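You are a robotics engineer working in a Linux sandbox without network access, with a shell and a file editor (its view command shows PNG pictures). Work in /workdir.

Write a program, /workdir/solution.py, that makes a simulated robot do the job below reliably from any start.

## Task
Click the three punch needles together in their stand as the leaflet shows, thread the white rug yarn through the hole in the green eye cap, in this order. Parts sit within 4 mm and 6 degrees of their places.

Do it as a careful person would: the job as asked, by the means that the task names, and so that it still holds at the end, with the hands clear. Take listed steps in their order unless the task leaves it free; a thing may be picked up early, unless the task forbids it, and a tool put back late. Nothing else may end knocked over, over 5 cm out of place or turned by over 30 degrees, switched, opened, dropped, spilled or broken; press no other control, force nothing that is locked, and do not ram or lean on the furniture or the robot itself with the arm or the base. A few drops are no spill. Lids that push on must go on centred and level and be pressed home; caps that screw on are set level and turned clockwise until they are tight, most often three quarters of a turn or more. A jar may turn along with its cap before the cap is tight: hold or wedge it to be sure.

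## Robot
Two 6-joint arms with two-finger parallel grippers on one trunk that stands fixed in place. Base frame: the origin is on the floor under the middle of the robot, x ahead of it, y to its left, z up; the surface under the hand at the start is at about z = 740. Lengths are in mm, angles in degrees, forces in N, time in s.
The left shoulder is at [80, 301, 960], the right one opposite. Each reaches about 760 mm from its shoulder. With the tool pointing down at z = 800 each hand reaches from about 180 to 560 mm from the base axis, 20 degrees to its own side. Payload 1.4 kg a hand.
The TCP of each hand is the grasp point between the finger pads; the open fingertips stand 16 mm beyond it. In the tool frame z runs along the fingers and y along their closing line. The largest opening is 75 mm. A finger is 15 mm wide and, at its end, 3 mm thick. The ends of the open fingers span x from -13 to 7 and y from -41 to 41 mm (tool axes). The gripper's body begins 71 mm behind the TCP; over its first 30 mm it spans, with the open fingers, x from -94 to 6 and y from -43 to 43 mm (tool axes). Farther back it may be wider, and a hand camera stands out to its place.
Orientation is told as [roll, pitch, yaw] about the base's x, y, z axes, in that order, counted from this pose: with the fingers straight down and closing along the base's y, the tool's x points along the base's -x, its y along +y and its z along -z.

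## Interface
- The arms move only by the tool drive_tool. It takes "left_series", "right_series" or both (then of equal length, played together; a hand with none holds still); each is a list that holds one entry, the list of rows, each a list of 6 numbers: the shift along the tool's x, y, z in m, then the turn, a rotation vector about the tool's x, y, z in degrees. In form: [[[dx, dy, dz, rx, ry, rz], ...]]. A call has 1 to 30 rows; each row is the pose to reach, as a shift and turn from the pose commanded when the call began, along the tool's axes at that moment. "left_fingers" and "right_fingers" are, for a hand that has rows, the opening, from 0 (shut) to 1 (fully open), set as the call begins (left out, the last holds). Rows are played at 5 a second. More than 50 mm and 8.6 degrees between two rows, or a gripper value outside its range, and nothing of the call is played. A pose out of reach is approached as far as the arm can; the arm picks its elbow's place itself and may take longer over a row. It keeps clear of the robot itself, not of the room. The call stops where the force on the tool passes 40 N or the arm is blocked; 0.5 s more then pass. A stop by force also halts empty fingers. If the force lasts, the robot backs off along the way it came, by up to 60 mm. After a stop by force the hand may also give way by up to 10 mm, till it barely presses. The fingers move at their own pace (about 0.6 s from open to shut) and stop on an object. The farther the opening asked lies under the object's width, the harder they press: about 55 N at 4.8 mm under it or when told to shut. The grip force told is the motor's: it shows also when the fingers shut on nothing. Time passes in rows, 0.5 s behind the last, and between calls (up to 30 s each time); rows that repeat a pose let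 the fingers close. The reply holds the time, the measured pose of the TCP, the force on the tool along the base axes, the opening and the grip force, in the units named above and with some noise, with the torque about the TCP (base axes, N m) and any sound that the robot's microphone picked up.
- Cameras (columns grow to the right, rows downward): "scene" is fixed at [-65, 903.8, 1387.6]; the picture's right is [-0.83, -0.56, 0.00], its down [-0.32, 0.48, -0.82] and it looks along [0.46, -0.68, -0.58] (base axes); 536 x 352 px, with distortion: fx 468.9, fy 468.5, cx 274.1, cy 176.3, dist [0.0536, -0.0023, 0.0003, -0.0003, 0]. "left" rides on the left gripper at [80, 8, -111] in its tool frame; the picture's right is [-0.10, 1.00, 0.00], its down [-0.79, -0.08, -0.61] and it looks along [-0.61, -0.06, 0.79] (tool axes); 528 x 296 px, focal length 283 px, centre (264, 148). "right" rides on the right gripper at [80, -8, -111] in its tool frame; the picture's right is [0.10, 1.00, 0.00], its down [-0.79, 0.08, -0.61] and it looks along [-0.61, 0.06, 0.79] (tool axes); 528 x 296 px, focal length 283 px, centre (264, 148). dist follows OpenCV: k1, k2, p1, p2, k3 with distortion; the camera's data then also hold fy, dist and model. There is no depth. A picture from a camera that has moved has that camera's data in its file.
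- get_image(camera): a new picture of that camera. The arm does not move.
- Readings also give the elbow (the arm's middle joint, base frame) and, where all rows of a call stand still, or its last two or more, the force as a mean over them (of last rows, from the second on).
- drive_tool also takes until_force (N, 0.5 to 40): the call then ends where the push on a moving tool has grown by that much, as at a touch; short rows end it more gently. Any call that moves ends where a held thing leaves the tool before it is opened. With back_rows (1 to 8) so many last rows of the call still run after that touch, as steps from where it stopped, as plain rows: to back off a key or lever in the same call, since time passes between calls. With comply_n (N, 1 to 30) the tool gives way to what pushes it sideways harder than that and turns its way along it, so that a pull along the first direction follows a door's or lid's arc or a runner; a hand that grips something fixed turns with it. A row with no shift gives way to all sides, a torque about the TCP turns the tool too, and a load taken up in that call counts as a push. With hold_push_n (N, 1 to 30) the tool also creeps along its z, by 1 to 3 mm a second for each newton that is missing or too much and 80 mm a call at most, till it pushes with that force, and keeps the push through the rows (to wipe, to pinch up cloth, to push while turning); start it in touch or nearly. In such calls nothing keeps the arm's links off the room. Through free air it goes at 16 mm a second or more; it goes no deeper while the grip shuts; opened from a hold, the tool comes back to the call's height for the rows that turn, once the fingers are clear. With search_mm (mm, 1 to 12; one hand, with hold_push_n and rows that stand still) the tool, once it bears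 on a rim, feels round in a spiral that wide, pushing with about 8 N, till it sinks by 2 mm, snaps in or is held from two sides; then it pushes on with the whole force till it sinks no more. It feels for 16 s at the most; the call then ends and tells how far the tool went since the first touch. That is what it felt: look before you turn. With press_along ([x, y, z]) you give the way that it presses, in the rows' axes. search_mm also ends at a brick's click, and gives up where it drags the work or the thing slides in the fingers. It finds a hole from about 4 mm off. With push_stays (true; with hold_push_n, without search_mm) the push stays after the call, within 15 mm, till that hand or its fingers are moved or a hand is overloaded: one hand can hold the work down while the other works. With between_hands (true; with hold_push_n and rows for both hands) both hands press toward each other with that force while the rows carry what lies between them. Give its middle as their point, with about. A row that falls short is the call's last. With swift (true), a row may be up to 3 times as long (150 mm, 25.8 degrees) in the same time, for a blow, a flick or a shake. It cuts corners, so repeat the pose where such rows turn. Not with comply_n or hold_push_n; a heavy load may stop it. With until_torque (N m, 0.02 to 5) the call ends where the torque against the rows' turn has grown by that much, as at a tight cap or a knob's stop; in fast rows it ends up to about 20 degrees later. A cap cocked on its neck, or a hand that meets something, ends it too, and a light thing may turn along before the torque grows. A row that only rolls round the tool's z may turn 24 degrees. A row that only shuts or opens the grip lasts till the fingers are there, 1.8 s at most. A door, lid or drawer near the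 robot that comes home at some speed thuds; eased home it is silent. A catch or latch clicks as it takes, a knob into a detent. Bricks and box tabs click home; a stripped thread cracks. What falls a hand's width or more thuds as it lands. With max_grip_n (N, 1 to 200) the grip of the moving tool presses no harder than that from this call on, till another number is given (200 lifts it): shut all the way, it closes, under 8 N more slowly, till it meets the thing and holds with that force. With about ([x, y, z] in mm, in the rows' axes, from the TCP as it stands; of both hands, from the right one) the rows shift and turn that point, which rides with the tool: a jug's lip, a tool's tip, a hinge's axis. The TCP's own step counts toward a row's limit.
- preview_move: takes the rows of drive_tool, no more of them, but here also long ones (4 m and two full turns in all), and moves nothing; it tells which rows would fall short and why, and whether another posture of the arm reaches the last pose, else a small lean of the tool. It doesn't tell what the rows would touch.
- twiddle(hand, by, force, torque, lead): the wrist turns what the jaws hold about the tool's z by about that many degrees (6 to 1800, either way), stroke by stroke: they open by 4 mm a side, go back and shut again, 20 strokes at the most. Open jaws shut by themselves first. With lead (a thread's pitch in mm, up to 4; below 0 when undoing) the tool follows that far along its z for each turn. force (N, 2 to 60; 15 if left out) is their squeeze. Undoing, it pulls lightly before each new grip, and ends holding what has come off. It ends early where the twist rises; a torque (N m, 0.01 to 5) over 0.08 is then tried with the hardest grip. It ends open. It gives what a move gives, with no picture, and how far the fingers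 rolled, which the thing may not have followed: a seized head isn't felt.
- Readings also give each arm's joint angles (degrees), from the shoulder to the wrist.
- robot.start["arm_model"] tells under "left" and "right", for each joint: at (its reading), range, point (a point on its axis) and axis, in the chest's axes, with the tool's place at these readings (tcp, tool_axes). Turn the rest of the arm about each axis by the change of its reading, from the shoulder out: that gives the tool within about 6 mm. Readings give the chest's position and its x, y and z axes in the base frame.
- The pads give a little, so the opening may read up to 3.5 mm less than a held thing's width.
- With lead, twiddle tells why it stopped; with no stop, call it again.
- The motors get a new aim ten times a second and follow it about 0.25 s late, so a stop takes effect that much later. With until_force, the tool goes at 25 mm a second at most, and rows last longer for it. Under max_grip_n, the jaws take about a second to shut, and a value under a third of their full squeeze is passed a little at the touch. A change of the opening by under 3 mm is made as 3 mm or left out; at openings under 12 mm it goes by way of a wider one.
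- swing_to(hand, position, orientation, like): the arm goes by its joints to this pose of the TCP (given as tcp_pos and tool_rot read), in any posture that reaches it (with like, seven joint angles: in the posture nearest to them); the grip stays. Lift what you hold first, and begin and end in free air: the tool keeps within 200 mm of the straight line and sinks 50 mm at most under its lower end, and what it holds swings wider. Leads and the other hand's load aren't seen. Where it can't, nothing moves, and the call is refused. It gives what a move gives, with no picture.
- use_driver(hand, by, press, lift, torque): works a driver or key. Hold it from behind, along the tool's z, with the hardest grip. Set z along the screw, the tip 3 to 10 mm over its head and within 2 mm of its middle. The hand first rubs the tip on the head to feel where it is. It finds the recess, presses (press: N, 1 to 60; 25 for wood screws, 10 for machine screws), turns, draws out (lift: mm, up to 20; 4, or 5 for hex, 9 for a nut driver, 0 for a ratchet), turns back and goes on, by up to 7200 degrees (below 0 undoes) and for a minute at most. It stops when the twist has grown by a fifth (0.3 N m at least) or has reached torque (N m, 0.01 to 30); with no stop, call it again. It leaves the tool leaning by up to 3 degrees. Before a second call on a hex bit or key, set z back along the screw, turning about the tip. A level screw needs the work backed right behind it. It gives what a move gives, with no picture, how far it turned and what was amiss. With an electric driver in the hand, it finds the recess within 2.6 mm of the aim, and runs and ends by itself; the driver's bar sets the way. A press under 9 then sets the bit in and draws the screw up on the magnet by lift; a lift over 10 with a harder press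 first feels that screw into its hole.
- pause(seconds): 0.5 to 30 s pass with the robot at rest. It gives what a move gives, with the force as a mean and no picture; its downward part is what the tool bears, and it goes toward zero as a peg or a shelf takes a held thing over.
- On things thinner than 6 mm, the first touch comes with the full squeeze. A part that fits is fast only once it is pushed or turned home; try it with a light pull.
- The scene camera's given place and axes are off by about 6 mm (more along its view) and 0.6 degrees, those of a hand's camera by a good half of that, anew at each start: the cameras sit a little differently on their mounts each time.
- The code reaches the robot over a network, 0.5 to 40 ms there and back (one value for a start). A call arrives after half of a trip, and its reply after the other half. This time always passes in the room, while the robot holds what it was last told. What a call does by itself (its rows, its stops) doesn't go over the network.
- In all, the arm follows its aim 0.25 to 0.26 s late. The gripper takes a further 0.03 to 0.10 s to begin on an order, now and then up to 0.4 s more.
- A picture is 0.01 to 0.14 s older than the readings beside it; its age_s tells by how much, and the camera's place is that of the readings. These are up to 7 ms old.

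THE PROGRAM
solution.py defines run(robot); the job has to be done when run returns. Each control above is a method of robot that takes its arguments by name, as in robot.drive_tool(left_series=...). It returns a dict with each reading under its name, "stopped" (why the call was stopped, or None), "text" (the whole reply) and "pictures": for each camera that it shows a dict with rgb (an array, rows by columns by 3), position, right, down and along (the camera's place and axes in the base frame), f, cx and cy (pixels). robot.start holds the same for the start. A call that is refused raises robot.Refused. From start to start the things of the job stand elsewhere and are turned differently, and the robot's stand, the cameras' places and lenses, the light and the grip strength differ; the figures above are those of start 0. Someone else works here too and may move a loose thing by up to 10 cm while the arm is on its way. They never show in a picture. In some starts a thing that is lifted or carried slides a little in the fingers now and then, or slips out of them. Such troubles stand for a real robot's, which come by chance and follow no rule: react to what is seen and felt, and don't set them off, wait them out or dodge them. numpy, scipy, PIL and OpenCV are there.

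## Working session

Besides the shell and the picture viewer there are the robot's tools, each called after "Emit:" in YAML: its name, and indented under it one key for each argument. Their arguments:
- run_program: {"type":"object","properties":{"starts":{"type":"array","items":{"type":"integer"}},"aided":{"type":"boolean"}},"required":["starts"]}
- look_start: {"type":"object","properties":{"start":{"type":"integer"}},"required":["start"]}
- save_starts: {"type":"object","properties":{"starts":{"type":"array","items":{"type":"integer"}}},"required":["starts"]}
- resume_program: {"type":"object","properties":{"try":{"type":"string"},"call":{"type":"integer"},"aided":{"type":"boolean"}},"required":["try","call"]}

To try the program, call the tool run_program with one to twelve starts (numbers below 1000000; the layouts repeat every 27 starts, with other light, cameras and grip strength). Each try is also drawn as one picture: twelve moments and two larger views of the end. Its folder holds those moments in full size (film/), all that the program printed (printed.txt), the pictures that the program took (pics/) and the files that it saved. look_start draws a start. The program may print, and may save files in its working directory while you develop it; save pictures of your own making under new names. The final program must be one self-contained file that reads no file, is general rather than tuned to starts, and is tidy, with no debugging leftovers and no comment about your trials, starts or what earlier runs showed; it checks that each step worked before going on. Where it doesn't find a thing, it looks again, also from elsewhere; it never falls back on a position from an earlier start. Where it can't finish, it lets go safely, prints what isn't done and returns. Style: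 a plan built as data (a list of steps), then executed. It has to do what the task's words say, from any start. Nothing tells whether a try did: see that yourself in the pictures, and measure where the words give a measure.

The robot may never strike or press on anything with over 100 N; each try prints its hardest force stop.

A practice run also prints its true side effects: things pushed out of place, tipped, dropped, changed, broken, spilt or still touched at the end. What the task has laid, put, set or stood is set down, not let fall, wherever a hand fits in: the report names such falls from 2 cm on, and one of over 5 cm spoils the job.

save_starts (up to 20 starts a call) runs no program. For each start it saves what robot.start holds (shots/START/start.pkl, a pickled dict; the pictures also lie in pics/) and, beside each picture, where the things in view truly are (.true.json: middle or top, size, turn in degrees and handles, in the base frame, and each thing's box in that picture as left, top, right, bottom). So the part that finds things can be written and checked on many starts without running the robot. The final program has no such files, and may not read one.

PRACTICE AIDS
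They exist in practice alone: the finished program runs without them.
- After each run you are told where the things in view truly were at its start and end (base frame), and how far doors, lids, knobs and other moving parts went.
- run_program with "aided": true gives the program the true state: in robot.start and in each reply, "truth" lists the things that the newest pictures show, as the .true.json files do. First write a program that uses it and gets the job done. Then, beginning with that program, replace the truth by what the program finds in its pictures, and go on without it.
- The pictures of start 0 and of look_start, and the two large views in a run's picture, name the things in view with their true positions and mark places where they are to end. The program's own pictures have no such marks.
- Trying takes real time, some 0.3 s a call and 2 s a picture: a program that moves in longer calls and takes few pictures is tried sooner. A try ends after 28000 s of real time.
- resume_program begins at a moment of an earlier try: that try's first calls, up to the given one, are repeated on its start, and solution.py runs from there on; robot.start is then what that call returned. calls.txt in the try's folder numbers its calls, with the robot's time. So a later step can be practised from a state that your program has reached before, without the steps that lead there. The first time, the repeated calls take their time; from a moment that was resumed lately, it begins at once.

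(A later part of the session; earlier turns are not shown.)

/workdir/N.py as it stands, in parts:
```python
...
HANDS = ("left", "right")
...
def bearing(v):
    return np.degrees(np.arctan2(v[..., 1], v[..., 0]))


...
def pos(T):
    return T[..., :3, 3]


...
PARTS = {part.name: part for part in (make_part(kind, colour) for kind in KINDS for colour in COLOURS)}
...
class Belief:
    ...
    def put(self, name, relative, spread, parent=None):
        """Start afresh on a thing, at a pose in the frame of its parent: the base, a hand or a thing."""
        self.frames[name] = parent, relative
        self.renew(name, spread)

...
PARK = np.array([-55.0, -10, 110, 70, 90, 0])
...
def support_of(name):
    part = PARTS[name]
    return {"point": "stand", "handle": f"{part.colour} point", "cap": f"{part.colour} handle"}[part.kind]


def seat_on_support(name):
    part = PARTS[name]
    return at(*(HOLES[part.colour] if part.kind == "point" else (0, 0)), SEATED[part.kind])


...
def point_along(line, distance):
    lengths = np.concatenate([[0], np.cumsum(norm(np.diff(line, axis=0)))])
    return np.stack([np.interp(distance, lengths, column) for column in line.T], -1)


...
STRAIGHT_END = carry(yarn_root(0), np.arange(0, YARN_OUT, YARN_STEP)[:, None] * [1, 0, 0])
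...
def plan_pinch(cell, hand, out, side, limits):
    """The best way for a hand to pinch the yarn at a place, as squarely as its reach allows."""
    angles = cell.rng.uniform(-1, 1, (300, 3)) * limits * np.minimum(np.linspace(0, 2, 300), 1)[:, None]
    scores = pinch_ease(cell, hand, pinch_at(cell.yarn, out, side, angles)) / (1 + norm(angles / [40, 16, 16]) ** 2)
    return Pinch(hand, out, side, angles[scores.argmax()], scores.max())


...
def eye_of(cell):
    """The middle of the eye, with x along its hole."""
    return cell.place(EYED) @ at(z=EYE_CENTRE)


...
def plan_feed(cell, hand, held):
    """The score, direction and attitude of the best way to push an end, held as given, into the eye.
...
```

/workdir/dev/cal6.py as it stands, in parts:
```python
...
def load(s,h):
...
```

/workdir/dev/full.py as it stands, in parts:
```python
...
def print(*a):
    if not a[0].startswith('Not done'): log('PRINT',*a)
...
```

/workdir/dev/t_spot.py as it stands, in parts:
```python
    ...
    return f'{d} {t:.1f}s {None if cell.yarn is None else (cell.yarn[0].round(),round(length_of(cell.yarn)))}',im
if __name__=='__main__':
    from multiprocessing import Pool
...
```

View /workdir/v/m.png

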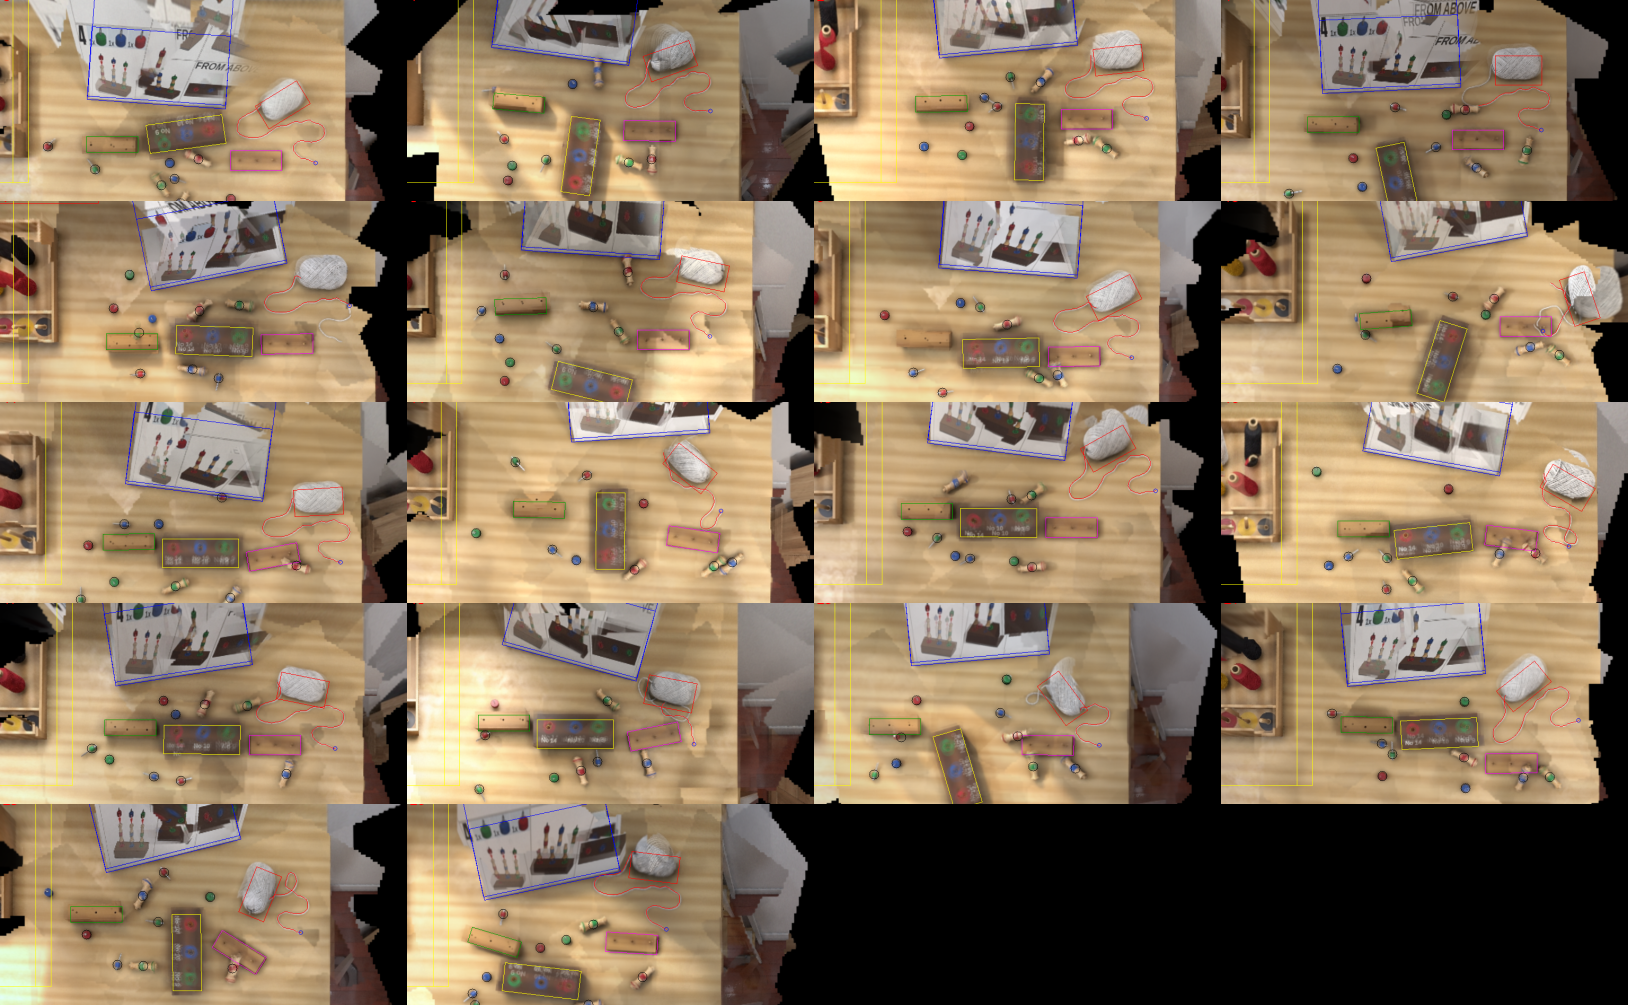

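```bash
cd /workdir/dev; export OMP_NUM_THREADS=1 OPENBLAS_NUM_THREADS=1; cat > t_pinches.py <<'EOF'
from hlib import *
def done_cell(s):
    c=pickle.load(open(f'/workdir/v/cell_{s}.pkl','rb'))
    for a in c.arms.values(): a.motor=PARK.copy();a.belief=c.belief;a.gap=0
    for n in PARTS: c.belief.put(n,seat_on_support(n),(.1,)*6,support_of(n))
    return c
def one(s):
    c=done_cell(s);out=f'{s:2d} end {c.yarn[0,:2].round()} dir {bearing(c.yarn[0]-point_along(c.yarn,45)):.0f} eye {pos(eye_of(c))[:2].round()}'
    for h in HANDS:
        f=plan_feed(c,h,STRAIGHT_END);out+=f' | {h[0]} feed {f[0]:.2f}'
        for lim in ([10,13,12],[25,20,19],[40,32,19]):
            p=plan_pinch(c,h,38,1,np.array(lim));out+=f' {p.score:.2f}'
        out+=str(p.angles.round()) if p.score else ''
    return out
if __name__=='__main__':
    from multiprocessing import Pool
    print('\n'.join(Pool(2).map(one,sorted(int(f[16:-4]) for f in glob.glob('/workdir/v/cell_*.pkl')),1)))
EOF
timeout 570 python3 t_pinches.py 2>&1 | tail -22
```

```text
 0 end [ 413. -235.] dir -108 eye [484. 246.] | l feed 0.72 0.00 0.18 0.10[14. 31. 14.] | r feed 0.78 1.00 1.00 1.00[ 0. -0.  0.]
 1 end [ 575. -197.] dir -92 eye [509. 210.] | l feed 0.22 0.00 0.00 0.00 | r feed 0.30 0.48 0.56 0.56[-14.   4.  12.]
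 2 end [ 553. -287.] dir -104 eye [554.  87.] | l feed 0.36 0.00 0.00 0.00 | r feed 0.31 0.90 0.90 0.93[-5. -2.  4.]
 4 end [ 515. -250.] dir -108 eye [422. 224.] | l feed 0.78 0.00 0.00 0.00 | r feed 0.36 1.00 1.00 1.00[0. 0. 0.]
 7 end [ 596. -342.] dir -121 eye [490.   9.] | l feed 0.62 0.00 0.00 0.00 | r feed 0.71 0.21 0.51 0.49[-21.  -0.  14.]
 8 end [ 498. -195.] dir -122 eye [358. 251.] | l feed 0.64 0.00 0.00 0.00 | r feed 0.22 0.95 0.93 0.93[-5. -1.  4.]
 9 end [ 432. -241.] dir -107 eye [456.  95.] | l feed 0.95 0.00 0.08 0.06[16. 31. 16.] | r feed 0.93 1.00 1.00 1.00[0. 0. 0.]
10 end [ 515. -254.] dir 80 eye [347.  78.] | l feed 0.64 0.00 0.00 0.00 | r feed 0.69 0.35 0.48 0.44[ 27. -10.  -1.]
11 end [ 420. -314.] dir -108 eye [457.  52.] | l feed 0.96 0.00 0.00 0.00 | r feed 0.76 1.00 1.00 1.00[0. 0. 0.]
12 end [ 420. -191.] dir -108 eye [464. 158.] | l feed 0.86 0.00 0.28 0.12[10. 30. 19.] | r feed 0.83 1.00 1.00 1.00[ 0. -0.  0.]
14 end [ 582. -230.] dir -26 eye [594. 126.] | l feed 0.21 0.00 0.00 0.00 | r feed 0.28 0.00 0.41 0.59[29.  3. -6.]
15 end [ 645. -315.] dir -82 eye [552. 102.] | l feed 0.92 0.00 0.00 0.00 | r feed 0.89 0.12 0.42 0.36[ 2. 11. 18.]
16 end [ 470. -336.] dir -109 eye [504.  15.] | l feed 0.98 0.00 0.00 0.00 | r feed 0.97 1.00 1.00 1.00[0. 0. 0.]
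17 end [ 467. -296.] dir -108 eye [502.  47.] | l feed 0.95 0.00 0.00 0.00 | r feed 0.86 1.00 1.00 1.00[0. 0. 0.]
18 end [ 481. -145.] dir -170 eye [520. 154.] | l feed 0.96 0.00 0.00 0.00 | r feed 0.93 0.81 0.78 0.81[ 3. -7. -2.]
20 end [ 478. -140.] dir -105 eye [471. 336.] | l feed 0.51 0.34 0.44 0.42[14.  4. 17.] | r feed 0.14 1.00 0.99 0.96[-2. -3. -1.]
21 end [ 555. -367.] dir -72 eye [525.  -3.] | l feed 0.94 0.00 0.00 0.00 | r feed 0.92 0.99 0.99 0.98[3. 2. 1.]
23 end [ 520. -188.] dir -107 eye [382. 162.] | l feed 0.64 0.00 0.00 0.00 | r feed 0.69 0.94 0.93 0.93[-5. -1.  4.]
26 end [530. -58.] dir -118 eye [368. 410.] | l feed 0.57 0.00 0.41 0.42[-16.   4.  15.] | r feed 0.00 0.00 0.31 0.29[-25. -14.  18.]
```

```bash
cd /workdir && wc -l src/*.py && cat src/pc*.py
```

```text
    14 src/p0_head.py
   215 src/p1_geom.py
   124 src/p2_room.py
   328 src/p3_sight.py
    91 src/p4_things.py
   132 src/p5_belief.py
   189 src/p6_arm.py
   287 src/p7_cell.py
   155 src/p8_a_furniture.py
   347 src/p8_survey.py
   220 src/p9_grasps.py
   296 src/pa_steps.py
   225 src/pb_yarn.py
   344 src/pc_thread.py
   141 src/pd_plan.py
  3108 total
# ---------------------------------------------------------------- taking the yarn off the table

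YARN_OUT, YARN_OPENING = 38.0, 14.0  # how much of its end stands out before the fingers, and their opening round it
SQUARE, ASKEW = np.array([10, 13, 12]), np.array([40, 32, 18])  # limits to the angles of a pinch: for threading, for moving the yarn


def frame_toward(way):
    """The attitude of a tool that points down with its x along a direction."""
    return frame_along(way)[..., [2, 0, 1]] * [1, -1, -1]


def offering(attitudes, point, spot):
    """Tool poses that bring a point of the tool to a spot."""
    return pose(attitudes, spot - spin(attitudes, point))


def pinching(spots, ways, angles=np.zeros(3)):
    """Tool poses with the fingertips on the table at spots and with x along directions, but for some angles."""
    attitudes = frame_toward(ways) @ about(2, angles[..., 0]) @ about(1, angles[..., 1]) @ about(0, angles[..., 2])
    rise, bank = attitudes[..., 2, :1], attitudes[..., 2, 1:2]
    toward_low_corner = np.clip(20 * rise, -5, 5)
    lift = 0.5 + 7 * np.abs(rise) - toward_low_corner * rise + (YARN_OPENING / 2 + 3) * np.abs(bank)
    return offering(attitudes, FINGER_TIP.mean(0) - toward_low_corner * [1, 0, 0], spots * [1, 1, 0] + (TABLE + lift) * UP)


def yarn_root(pitch):
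    """In the tool frame, where pinched yarn leaves the fingers, with x along it and z up from the table."""
    return inverse(pinching(np.zeros(3), heading(0), np.array([0, pitch, 0]))) @ at(8, 0, YARN_LEVEL)


STRAIGHT_END = carry(yarn_root(0), np.arange(0, YARN_OUT, YARN_STEP)[:, None] * [1, 0, 0])


@dataclass
class Pinch:
    """A way to pinch the yarn off the table."""
    hand: str
    out: float  # how far from its end
    side: int  # the end then stands out on this side of the tool's x
    angles: np.ndarray  # the tool's turn from the yarn's direction, its pitch and its roll
    score: float


def pinch_at(line, out, side, angles):
    front, back = point_along(line, [out, out + 14])
    return pinching((front + back) / 2, side * (front - back), angles)


def pinch_ease(cell, hand, tools):
    return np.minimum(ease(cell, hand, from_above(shifted(tools, 3.5 * UP)), YARN_OPENING, cell.shapes()) / 0.6, 1)


def plan_pinch(cell, hand, out, side, limits):
    """The best way for a hand to pinch the yarn at a place, as squarely as its reach allows."""
    angles = cell.rng.uniform(-1, 1, (300, 3)) * limits * np.minimum(np.linspace(0, 2, 300), 1)[:, None]
    scores = pinch_ease(cell, hand, pinch_at(cell.yarn, out, side, angles)) / (1 + norm(angles / [40, 16, 16]) ** 2)
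    return Pinch(hand, out, side, angles[scores.argmax()], scores.max())


def held_end(cell, pictures, expected=0.0):
    """The yarn from the fingers to its tip, in the tool frame; from one picture alone, as if it lay level."""
    tool = cell.arms[cell.yarn_hand].tool
    root = tool @ yarn_root(cell.pinch.angles[1])
    seen = agreement(cell, pictures, carry(root, [15, 0, 0]))

    def value(points, ways):
        return seen(points, ways) - (len(pictures) == 1) * ((points - pos(root)) @ rot(root)[:, 2] / 3) ** 2

    starts, off = patch(pos(root), rot(root)[:, 0], 3)
    return carry(inverse(tool), trace_yarn(value, starts, 0.15 * off**2, rot(root)[:, 0], 60, expected))


def pinch_yarn(cell, pinch):
    """Pinch the yarn off the table; tells whether it has come along."""
    hand, arm, tips = pinch.hand, cell.arms[pinch.hand], FINGER_TIP.mean(0)

    def target(height):
        return shifted(pinch_at(cell.yarn, pinch.out, pinch.side, pinch.angles), height * UP)

    cell.park(OTHER[hand])
    arm.set_fingers(YARN_OPENING)
    cell.go(hand, arm.joints_for(target(35)))
    cell.yarn = realign(cell.look(hand), cell.yarn, pinch.out)
    arm.slide(target(7))
    arm.settle(target(6), tips, 1.2)
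    arm.hold_still(3)
    free = arm.force[2]
    for height in (3, 1, -0.5, -2, -3.5, -5, -6.5, -8, -10):
        arm.creep(target(height), tips, rows=3)
        arm.hold_still(3)
        if height < 0 and arm.force[2] > max(4.5, free + 2):
            break
    arm.set_fingers(0)
    arm.hold_still(2)
    cell.yarn_hand, cell.pinch, cell.held = hand, pinch, STRAIGHT_END
    arm.slide(target(HOVER))
    first = held_end(cell, [cell.look(hand)])
    arm.slide(max((arm.tool @ at(0, side, -10) for side in (-15, 15)),
                  key=lambda tool: np.nan_to_num(cell.room(hand, arm.joints_for(tool), cell.obstacles(hand)), nan=-99)))
    cell.held = min(first, held_end(cell, [cell.look(hand)]), key=len)  # what lies behind it cannot prolong it twice
    if length_of(cell.held) < 7:
        arm.slide(target(8))
        arm.bumps.append(arm.tool)
        cell.yarn_hand = None
        let_go(cell, hand, YARN_OPENING)
    return cell.yarn_hand is not None


def lay_yarn(cell):
    """Lay the held yarn down where its end can be taken for the eye."""
    hand, skein = cell.yarn_hand, pos(cell.furniture["skein"][0].place)
    arm, spots = cell.arms[hand], free_spots(cell, 4000, 55)
    ways = heading(bearing(spots - skein) + cell.rng.uniform(-75, 75, len(spots)))
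    places = pinching(spots, cell.pinch.side * ways, cell.pinch.angles * [0, 1, 0])
    feeds = {other: plan_feed(cell, other, STRAIGHT_END)[0] for other in HANDS}
    scores = np.max([both(pinch_ease(cell, other, pinching(spots, ways)), feeds[other]) for other in HANDS], 0) + 0.02
    for drawn in (0, -50):
        scores = np.minimum(scores, pinch_ease(cell, hand, shifted(places, drawn * ways)))
    scores /= 1 + (norm(spots - skein) / 450) ** 6 + norm(spots - pos(arm.tool)) / 1000
    if not scores.any():
        raise Trouble("there is no place to lay the yarn")
    place, way = places[scores.argmax()], ways[scores.argmax()]
    cell.go(hand, arm.joints_for(shifted(place, HOVER * UP - 50 * way)), 20.0)
    arm.slide(shifted(place, 8 * UP - 50 * way), shifted(place, 4 * UP))
    cell.yarn_hand, cell.yarn = None, spots[scores.argmax()] * [1, 1, 0] + YARN_LEVEL * UP + np.arange(YARN_OUT + 7, -40, -4)[:, None] * way
    let_go(cell, hand, YARN_OPENING)


def fit_to_feed(held):
    return 0.6 * YARN_OUT < length_of(held) < 1.6 * YARN_OUT and norm(held[-1] - held[0]) > 0.75 * length_of(held)


def take_yarn(cell):
    """Take the yarn near its end with a hand that can bring it to the eye, if need be by way of a better place."""
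    if cell.yarn_hand or cell.threaded is not None:
        return
    feeds = {hand: plan_feed(cell, hand, STRAIGHT_END)[0] for hand in HANDS}
    for relays_left in (3, 2, 1, 0):
        find_yarn(cell)
        pinch = max((plan_pinch(cell, hand, YARN_OUT, 1, SQUARE) for hand in HANDS), key=lambda way: both(way.score, feeds[way.hand]))
        direct = both(pinch.score, feeds[pinch.hand]) > (min(EASY_ENOUGH, 0.6 * max(feeds.values())) if relays_left else 0)
        if not direct:
            outs = [YARN_OUT] + [out for out in (70, 110, 160, 220) if out + 20 < length_of(cell.yarn)]
            pinch = max((plan_pinch(cell, *way, ASKEW) for way in itertools.product(HANDS, outs, (1, -1))),
                        key=lambda way: min(way.score, 0.6) / (way.out + 30))
        if pinch.score <= 0:
            break
        if pinch_yarn(cell, pinch):
            if direct and fit_to_feed(cell.held):
                return
            lay_yarn(cell)
    raise Trouble("the end of the yarn cannot be taken")


# ---------------------------------------------------------------- threading the eye

YARN_PAD = np.array([-2.0, 0, 10])  # where the fingers take an end that stands free
STAND_OFF = 20.0  # the held end is looked at so far before the eye
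ENOUGH_THROUGH, WANTED_THROUGH = 42.0, 64.0


def eye_of(cell):
    """The middle of the eye, with x along its hole."""
    return cell.place(EYED) @ at(z=EYE_CENTRE)


def eye_shapes(cell):
    return [cell.shape(EYED), Box(eye_of(cell), np.array([2.0, 2 * EYE_RADIUS + 2, 2 * EYE_RADIUS + 2]))]


def scatter_about(rng, frames, limits, count):
    """Random attitudes, turned from frames about their z, y and x in turn by at most the limits."""
    z, y, x = (rng.uniform(-1, 1, (count, 3)) * limits).T
    return frames @ about(2, z) @ about(1, y) @ about(0, x)


def slant_of(attitudes, held, way):
    """How far the tip of a held end and the whole of it point off a direction."""
    tip, whole = (angle_between(spin(attitudes, held[-1] - held[k]), way) for k in (-5, 0))
    return np.hypot(0.8 * tip, 0.6 * whole)


def plan_feed(cell, hand, held):
    """The score, direction and attitude of the best way to push an end, held as given, into the eye.

    Yarn that comes from the side of its skein turns the needle least.
    """
    eye, offers = eye_of(cell), [(0, None, None)]
    from_skein = unit((pos(eye) - pos(cell.furniture["skein"][0].place)) * [1, 1, 0])
    for way in (rot(eye)[:, 0], -rot(eye)[:, 0]):
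        attitudes = scatter_about(cell.rng, frame_toward(way), (45, 40, 125), 6000)
        attitudes = attitudes[slant_of(attitudes, held, way) < 35]
        inside = offering(attitudes, held[2], pos(eye))
        stations = np.array([offering(attitudes, held[-1], pos(eye) - STAND_OFF * way), inside, inside @ at(-4, 0, -30)])
        scores = ease(cell, hand, stations, 3.0, cell.shapes([EYED]), eye_shapes(cell)) * (0.65 + 0.35 * way @ from_skein)
        scores *= np.minimum(1 - attitudes[:, 2, 2] / 1.3, 1) / (1 + (slant_of(attitudes, held, way) / 20) ** 2)
        offers += [(scores[k], way, attitudes[k]) for k in np.argsort(-scores)[:1]]
    return max(offers, key=lambda offer: offer[0])


def feed_yarn(cell):
    """Push the held end into the eye as far as the fingers can go, and leave it there."""
    if cell.threaded is not None:
        return
    hand = cell.yarn_hand
    arm, watcher, way, attitude = cell.arms[hand], OTHER[hand], None, None

    def target(point, before):
        return offering(attitude, point, pos(eye_of(cell)) - before * way)

    def measure(spots):
        inside = target(cell.held[2], 0)
        keep_off, pictures = arm_shapes(hand, arm.joints_for(inside), inside, 0), [cell.look(hand)]
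        for count in (2, 1):
            pictures = watch(cell, carry(arm.tool, spots), way, (watcher,), pictures, count, keep_off)
            if abs(length_of(seen := held_end(cell, pictures)) - length_of(cell.held)) < 7:
                break
        return seen

    for _ in range(5):
        if way is None or slant_of(attitude, cell.held, way) > 35:
            _, way, attitude = plan_feed(cell, hand, cell.held)
            if way is None:
                break
            cell.park(watcher)
            cell.go(hand, arm.joints_for(shifted(target(cell.held[-1], STAND_OFF), 15 * UP)), 20.0)
        cell.look(hand)
        arm.slide(target(cell.held[-1], STAND_OFF))
        held = cell.held = measure(cell.held[[2, len(cell.held) // 2, -1]])
        if not fit_to_feed(held):
            break
        if slant_of(attitude, held, way) > 35:
            continue
        arm.settle(target(held[-1], 4), held[-1], 0.9, LAX)
        for point in (*held[-2:3:-3], held[2]):
            arm.creep(target(point, 0), point, LAX, 5)
        ahead = carry(inverse(pose(frame_toward(way), pos(eye_of(cell)))), carry(arm.tool, measure(held[[4, len(held) // 2, -1]])))
        if ahead[-1, 0] > 0.4 * length_of(held) and norm(ahead - [3, 0, 0]).min() < 5:
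            cell.threaded = way
            return leave_yarn(cell)
        arm.slide(target(held[-1], STAND_OFF), pace=5)
        way = None if read_eye(cell, EYED, (watcher,)) else way
    cell.park(watcher)
    lay_yarn(cell)
    raise Trouble("the yarn does not go into the eye")


def leave_yarn(cell):
    """Let go of the yarn at the eye and back away from it."""
    hand, arm = cell.yarn_hand, cell.arms[cell.yarn_hand]
    arm.set_fingers(8)
    cell.yarn_hand = None
    arm.slide(arm.tool @ at(-3, 0, -27), pace=5)
    back_off(cell, hand)
    cell.park(hand)


def through_eye(cell, pictures):
    """The runs of yarn from the eye to its tip and toward its skein; None unless it passes through the hole."""
    eye = pos(eye_of(cell)) - 1.5 * UP
    value = agreement(cell, pictures, eye)
    starts = 1.5 * np.array([node for node in itertools.product(range(-2, 3), repeat=3) if np.dot(node, node) < 6])
    first = trace_yarn(value, eye + starts, 0.03 * norm(starts) ** 2, cell.threaded, 90)
    if len(first) < 5:
        return None
    runs = [first, trace_yarn(value, first[:1], np.zeros(1), first[0] - first[3], 30)]
    if len(runs[1]) < 5 or norm(runs[0][4] - runs[1][4]) < 13 or norm((runs[0][4] + runs[1][4]) / 2 - eye) > 5:
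        return None
    return sorted(runs, key=lambda run: -unit(run[4] - run[0]) @ cell.threaded - 0.8 * (length_of(run) < 50))


def hanging_end(cell):
    """The end of the yarn behind the eye, once no hand holds it; the arms keep off both runs from then on."""
    way, pictures = cell.threaded, []
    for count, across in ((3, way), (2, np.cross(UP, way)), (3, way)):
        spots = pos(eye_of(cell)) + np.array([[-10], [10], [25]]) * way
        pictures = watch(cell, spots, across, HANDS, pictures, count)
        if runs := through_eye(cell, pictures[-3:]) or len(pictures) > 3 and through_eye(cell, pictures):
            for name, run in zip(("yarn end", "yarn"), runs):
                cell.furniture[name] = [Rod(start, end, 2) for start, end in zip(run[3::4], [*run[7::4], run[-1]])]
            return runs[0]
    if not any(EYED in picture.found for picture in pictures):
        check_place(cell, EYED)
    cell.threaded = None
    cell.furniture.update({"yarn end": [], "yarn": []})
    raise Trouble("the yarn is not in the eye")


def plan_take(cell, hand, far):
    """The score and the tool pose of the best way to pinch an end that has come through the eye."""
    count, rng = 4000, cell.rng
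    spots = rng.integers(3, min(len(far) - 1, 18), count)
    along = unit(far[spots + 1] - far[spots - 2])
    attitudes = scatter_about(rng, scatter_about(rng, frame_toward(along), (0, 0, 100), count), (30, 65, 0), count)
    tools = offering(attitudes @ about(2, rng.choice([0, 180], count)), YARN_PAD, far[spots])
    stations = np.array([tools @ at(z=-30), tools, shifted(tools, 15 * cell.threaded)])
    scores = ease(cell, hand, stations, YARN_OPENING, cell.shapes([EYED, "yarn end"]), eye_shapes(cell))
    scores *= np.minimum(1, (len(far) - 1 - spots) * YARN_STEP / 7) * (1 - np.abs(np.sum(attitudes[..., 1] * along, -1)))
    return scores.max(), tools[scores.argmax()]


def plan_pull(cell, hand, wanted):
    """The end pose of the best way for a pinching hand to draw the yarn on by a length, along the hole if it can."""
    count, rng, tool, eye = 2500, cell.rng, cell.arms[hand].tool, pos(eye_of(cell))
    aside, slope, share = rng.uniform(-70, 70, count), rng.uniform(-0.8, 0.2, count), rng.uniform(0.2, 1, count)
    pad, bend = carry(tool, YARN_PAD), rng.normal(size=(count, 3)) * 20
    ends = eye + (norm(pad - eye) + share * wanted)[:, None] * unit(heading(bearing(cell.threaded) + aside) + slope[:, None] * UP)
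    stations = [offering(turn(f * bend) @ rot(tool), YARN_PAD, pad + f * (ends - pad)) for f in (0.3, 0.6, 1)]
    scores = ease(cell, hand, np.array([*stations, stations[-1] @ at(z=-25)]), 6.0, cell.shapes([EYED, "yarn", "yarn end"]), eye_shapes(cell))
    scores *= share**2 / (1 + (aside / 40) ** 2 + (slope + 0.3) ** 2 + (norm(bend) / 100) ** 2)
    if not scores.any():
        raise Trouble("there is no room to draw the yarn on")
    return stations[-1][scores.argmax()]


def draw_yarn(cell):
    """Take the end behind the eye and draw it on until it hangs there by itself."""
    for _ in range(4):
        far = hanging_end(cell)
        if length_of(far) > ENOUGH_THROUGH:
            return
        (score, tool), hand = max(((plan_take(cell, hand, far), hand) for hand in HANDS), key=lambda offer: offer[0][0])
        if score <= 0:
            square_eye(cell, EYED)
            continue
        arm, grasp = cell.arms[hand], inverse(eye_of(cell)) @ tool
        cell.park(OTHER[hand])
        arm.set_fingers(YARN_OPENING)
        cell.go(hand, arm.joints_for(tool @ at(z=-30)))
        for short in (10, 0):
            cell.look(hand)
            arm.slide(eye_of(cell) @ grasp @ at(z=-short), pace=5)
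        arm.settle(eye_of(cell) @ grasp, YARN_PAD, 1.2, LAX)
        arm.set_fingers(0)
        cell.yarn_hand = hand
        arm.slide(plan_pull(cell, hand, WANTED_THROUGH - length_of(far)), pace=4)
        leave_yarn(cell)
    raise Trouble("the yarn cannot be drawn far enough through the eye")


def check_yarn(cell):
    """See that the yarn still hangs in the eye."""
    if length_of(hanging_end(cell)) < 0.75 * ENOUGH_THROUGH:
        raise Trouble("the yarn has slid back")
```

```bash
cd /workdir && cat src/pb*.py
```

```text
# ---------------------------------------------------------------- finding the yarn

YARN_LEVEL = TABLE + 1.5
YARN_STEP = 2.0  # between the points of a run that is traced in space
LONGEST_RUN = 70.0
UNDECIDED = 0.28


def strands(picture, width):
    """For each pixel, from 0 to 1, how much it looks like the middle of a pale line about so many pixels wide.

    Such a line may be lighter or darker than its ground. Two more channels hold its doubled angle.
    """
    rgb, reach, angles, contrasts = picture.rgb, int(1.6 * width + 2), np.arange(0, 180, 22.5), []
    shades = np.dstack([rgb.mean(-1), 1.3 * (rgb[..., 0] - rgb[..., 2]), 1.3 * (rgb[..., 1] - rgb[..., ::2].mean(-1))])
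    grid = np.stack(np.meshgrid(*[np.arange(-reach, reach + 1.0)] * 2), -1)
    for angle in angles:
        offsets = [grid @ about(2, angle)[:2, :2] - [0, side * (0.75 * width + 1)] for side in (-1, 0, 1)]
        kernels = [np.exp(-norm(offset / [0.85 * width + 0.7, 0.23 * width + 0.35]) ** 2) for offset in offsets]
        left, middle, right = (cv2.filter2D(shades, -1, kernel / kernel.sum()) for kernel in kernels)
        step, rise = right - left, middle - left
        between = np.clip(np.sum(rise * step, -1) / (np.sum(step**2, -1) + 1), 0, 1)
        contrasts.append(np.maximum(norm(rise - between[..., None] * step) - 0.07 * norm(step), 0))
    soft, contrasts = cv2.GaussianBlur(rgb, (0, 0), 0.2 * width), np.stack(contrasts, -1)
    bright = soft.max(-1)
    pale = np.clip((0.33 - (bright - soft.min(-1)) / (bright + 25)) / 0.14, 0, 1) * np.clip(bright / 40 - 1.7, 0, 1)
    line = contrasts.max(-1) * pale / (0.3 * bright + 90)
    crest = line / (cv2.dilate(line, np.ones((3, 3)), iterations=max(round(width / 3), 1)) + 0.005)
    channels = np.dstack([np.ones_like(line), unit(contrasts**2 @ heading(2 * angles)[:, :2])])
    return (channels * (np.clip(4.5 * line - 0.12, 0, 1) * crest)[..., None]).astype(np.float32)


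def follow_strand(value, start, direction, step, most=1000.0):
    """Points along a line on the table, as far as value(points) shows it."""
    path, turns = [start], np.arange(-44.0, 45, 4)
    while len(path) * step < most:
        ways = heading(direction + turns)
        values = value(path[-1] + ways[:, None] * step * np.array([0.7, 1.2, 1.8, 2.5])[:, None])
        k = np.argmax(values.mean(-1) * (1 - (turns / 90) ** 2))
        if values[k].max() < 0.22:
            break
        path.append(path[-1] + step * ways[k])
        direction += turns[k]
    path = np.array(path)
    return path[:1 + max([0, *np.flatnonzero(value(path) > 0.22)])]


def strand_through(value, seed, step):
    """The whole line that passes through a point."""
    directions = np.arange(0.0, 180, 10)
    probes = seed + heading(directions)[:, None] * step * np.linspace(-3, 3, 9)[:, None]
    direction = directions[value(probes).mean(-1).argmax()]
    return np.vstack([follow_strand(value, seed, direction + 180, step)[:0:-1], follow_strand(value, seed, direction, step)])


def spot_yarn(pictures, shapes):
    """The yarn on the table as a line of points that begins at its free end, or None."""
    total = weights = 0
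    for picture in pictures:
        line, weight = in_plan(picture, strands(picture, 2.5)[..., 0], YARN_LEVEL, shapes)
        total, weights = total + weight**2 * line, weights + weight**2
    wood = pale_plan(pictures, TABLE) < -0.2
    plan = (total / (weights + 0.002) * (ndimage.uniform_filter(1.0 * wood, 9) > 0.3)).astype(np.float32)
    plan = np.pad(plan[1:-1, 1:-1], 1)

    def value(points):
        return lookup(plan, (points[..., :2] - PLAN_CORNER) / PLAN_STEP)

    fresh, ends = cv2.GaussianBlur(plan, (0, 0), 1.0), []
    while fresh.max() > 0.2:
        seed = plan_points(YARN_LEVEL).reshape(-1, 3)[fresh.argmax()]
        line = strand_through(value, seed, 4.0)
        for node in np.round((line[:, :2] - PLAN_CORNER) / PLAN_STEP).astype(int):
            cv2.circle(fresh, tuple(map(int, node)), 3, 0, -1)
        for way in (line, line[::-1]) if len(line) > 20 else ():
            ahead = way[0] + heading(bearing(way[0] - way[3]) + np.arange(-60, 61, 15)) * np.array([[[10]], [[20]], [[30]]])
            clear = lookup(wood.astype(np.float32), (ahead[..., :2] - PLAN_CORNER) / PLAN_STEP).mean()
            ends.append((clear**2 * value(way).sum(), way))
    return max(ends, key=lambda end: end[0])[1] if ends else None


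def point_along(line, distance):
    lengths = np.concatenate([[0], np.cumsum(norm(np.diff(line, axis=0)))])
    return np.stack([np.interp(distance, lengths, column) for column in line.T], -1)


def length_of(line):
    return norm(np.diff(line, axis=0)).sum()


def plain_evidence(picture, spot):
    """A function that tells from 0 to 1 how well a picture shows yarn at points near a spot on the table."""
    image = strands(picture, 3 * picture.f[0] / norm(picture.local(spot)))
    return lambda points: lookup(image, picture.project(points))[..., 0] * picture.shows(points)


def realign(picture, line, distance):
    """A line on the table, shifted onto the yarn that a close picture shows round a distance along it."""
    shifts = np.array(list(itertools.product(range(-12, 13), range(-12, 13), [0])))
    stretch = point_along(line, distance + np.arange(-24, 25, 2.0))
    fits = plain_evidence(picture, stretch[12])(stretch + shifts[:, None]).mean(-1)
    return line + shifts[np.argmax(fits / (1 + norm(shifts) / 30) - 0.1 * shifts.any(-1))]


def retrace(picture, line):
    """A line on the table as a close picture of its beginning shows it, or None."""
    near, seed, far = point_along(realign(picture, line, 27), [15, 27, 40])
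    found = strand_through(plain_evidence(picture, seed), seed, 1.5)
    if length_of(found) < 35:
        return None
    k = norm(found - seed).argmin()
    found = found if np.gradient(found, axis=0)[k] @ (far - near) > 0 else found[::-1]
    return np.vstack([found, line[norm(line - found[-1]).argmin() + 2:]]) if norm(line - found[-1]).min() < 8 else found


def find_yarn(cell):
    """Trace the yarn from close above until its end stays where it was seen before."""
    near = None if cell.yarn is None else cell.yarn[0]
    guesses = (spot_yarn(pictures, [cell.shape("stand")]) for pictures in searches(cell, near))
    for line in itertools.chain([cell.yarn], guesses):
        for _ in range(4):
            if line is None:
                break
            end, picture = line[0], cell.view(point_along(line, 15), (0, 25))
            line = retrace(picture, line)
            if line is not None and norm(line[0] - end) < 15 and picture.shows(line[0], 15):
                cell.yarn = line
                return
    raise Trouble("the end of the yarn is not to be found")


def sight_range(picture, shapes):
    """For every fourth pixel, how far it is to the first of some shapes."""
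    rays = picture.ray(np.stack(np.meshgrid(*(np.arange(0, size + 4, 4) for size in picture.size)), -1))
    ranges = np.full(rays.shape[:-1], 40.0)
    for _ in range(24):
        ranges += np.maximum(clearance(pos(picture.place) + ranges[..., None] * rays, 0, shapes) - 1, 0)
    return ranges.astype(np.float32)


def yarn_evidence(cell, picture, spot):
    """A function that tells from 0 to 1 how well a picture shows yarn that runs through points near a spot along directions.

    Where they are hidden or lie before a pale ground, it is undecided.
    """
    scale, other = picture.f[0] / norm(picture.local(spot)), OTHER[picture.camera]
    pale = cv2.blur(paleness(picture) * np.clip((picture.rgb.min(-1) - 60) / 100, 0, 1), (5 * round(3 * scale) + 1,) * 2)
    image = np.dstack([strands(picture, 3 * scale), np.clip(pale - 0.4, 0, UNDECIDED)])
    shapes = arm_shapes(other, picture.postures[other], cell.belief.place(other, picture.postures), cell.arms[other].gap)
    ranges = sight_range(picture, shapes + [cell.shape(name) for name in cell.known() if name in PARTS])

    def value(points, ways):
        pixels = picture.project(points)
        (line, cosine, sine, least), run = lookup(image, pixels).T, (picture.project(points + ways) - pixels) / scale
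        doubled = heading(2 * bearing(run))
        line -= 0.6 * np.minimum(2 * norm(run), 1) * (line - doubled[:, 0] * cosine - doubled[:, 1] * sine)
        hidden = norm(points - pos(picture.place)) > lookup(ranges, pixels / 4) + 3
        return np.where(picture.shows(points), np.maximum(line, np.maximum(least, UNDECIDED * hidden)), UNDECIDED)

    return value


def agreement(cell, pictures, spot):
    """The evidence of several pictures together, in which one that denies the yarn weighs most."""
    evidence = [yarn_evidence(cell, picture, spot) for picture in pictures]
    return lambda points, ways: np.exp(np.mean([np.log(shown(points, ways) + 0.08) for shown in evidence], 0)) - 0.08


def cone(*rings):
    """Directions round z, for each ring (angle, count) so many at that angle, and their angles."""
    angles, turns = np.vstack([np.column_stack([np.full(count, angle), np.arange(count) * 360 / count]) for angle, count in rings]).T
    return (about(2, turns) @ about(0, angles))[..., 2], angles


def trace_yarn(value, starts, penalties, way, spread, expected=0.0):
    """The likeliest run of the yarn from one of some starts to its tip, setting out within an angle of a direction.

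    Up to its expected length, little evidence is enough.
    """
    bends, angles = cone((0, 1), (9, 6), (24, 6))
    ways, off = cone(*((angle, 1 + angle // 3) for angle in range(0, spread + 1, 15)))
    paths, ways = np.repeat(starts, len(ways), 0)[:, None], np.tile(spin(frame_along(way), ways), (len(starts), 1))
    totals = -(penalties[:, None] + (off / 70) ** 2).ravel()
    best, dips = (totals.max(), paths[totals.argmax()]), np.zeros(len(totals))
    parents, costs = np.arange(len(totals)), 0
    while len(parents) and (length := paths.shape[1] * YARN_STEP) <= (1.25 * expected or LONGEST_RUN):
        tips = paths[parents, -1] + YARN_STEP * ways
        gains = YARN_STEP * (value(tips, ways) - np.interp(length - expected, [-5, 1, 9], [0.17, 0.43, 0.43 + 0.15 * (expected > 0)])) - costs
        totals, dips = totals[parents] + gains, np.maximum(dips[parents] - gains, 0)
        order = np.argsort(-totals)[:4000]
        order = order[(dips[order] < 3) & (norm(paths[parents[order], :-4] - tips[order, None]) > 8).all(-1)]
        keep = order[np.sort(np.unique(np.round(np.hstack([tips / 0.9, ways / 0.3])[order]), True, axis=0)[1])[:600]]
        paths, totals, dips = np.hstack([paths[parents[keep]], tips[keep, None]]), totals[keep], dips[keep]
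        best = max([best, *zip(totals[:1], paths[:1])], key=lambda offer: offer[0])
        ways = np.einsum("nij,bj->nbi", frame_along(ways[keep]), bends).reshape(-1, 3)
        parents, costs = np.repeat(np.arange(len(keep)), len(bends)), np.tile((angles / 45) ** 2, len(keep))
    return best[1]


def patch(centre, way, reach):
    """Points of a disc square to a direction, and how far each is from its centre."""
    across = np.array(list(itertools.product(np.arange(-reach, reach + 0.1), np.arange(-reach, reach + 0.1), [0])))
    across = across[norm(across) <= reach]
    return centre + spin(frame_along(way), across), norm(across)


def watch(cell, spots, way, hands, pictures, count, keep_off=()):
    """Add pictures that show some spots along a direction from different sides, with nothing pale behind them."""
    pale, target, pictures = cell.furniture["leaflet"] + cell.furniture["skein"], spots.mean(0), list(pictures)
    screens = [cell.shape(name) for name in cell.known() if name in PARTS and name != EYED]
    screens += [shape for hand in HANDS if hand not in hands for shape in cell.arm_shapes(hand)]

    def rate(sights):
        behind = target + sights[:, None] * np.arange(0.0, 330, 10)[:, None]
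        before = spots[:, None, None] - sights[:, None] * np.geomspace(3, 200, 20)[:, None]
        worth = np.clip(clearance(behind, 0, pale, 25).min(-1) / 25, 0.1, 1) * (1 - (sights @ way) ** 2) ** 2
        worth *= np.clip(clearance(before, 0, screens, 3).min(-1) / 3, 0.03, 1).mean(0) ** 3
        for picture in pictures:
            normal = unit(np.cross(target - pos(picture.place), way))
            worth *= np.clip(np.abs(sights @ normal), 0.1, 0.85) ** (2 / len(pictures))
        return worth

    for _ in range(count):
        pictures.append(cell.view(target, (0, 70), hands, rate, keep_off))
    return pictures
```

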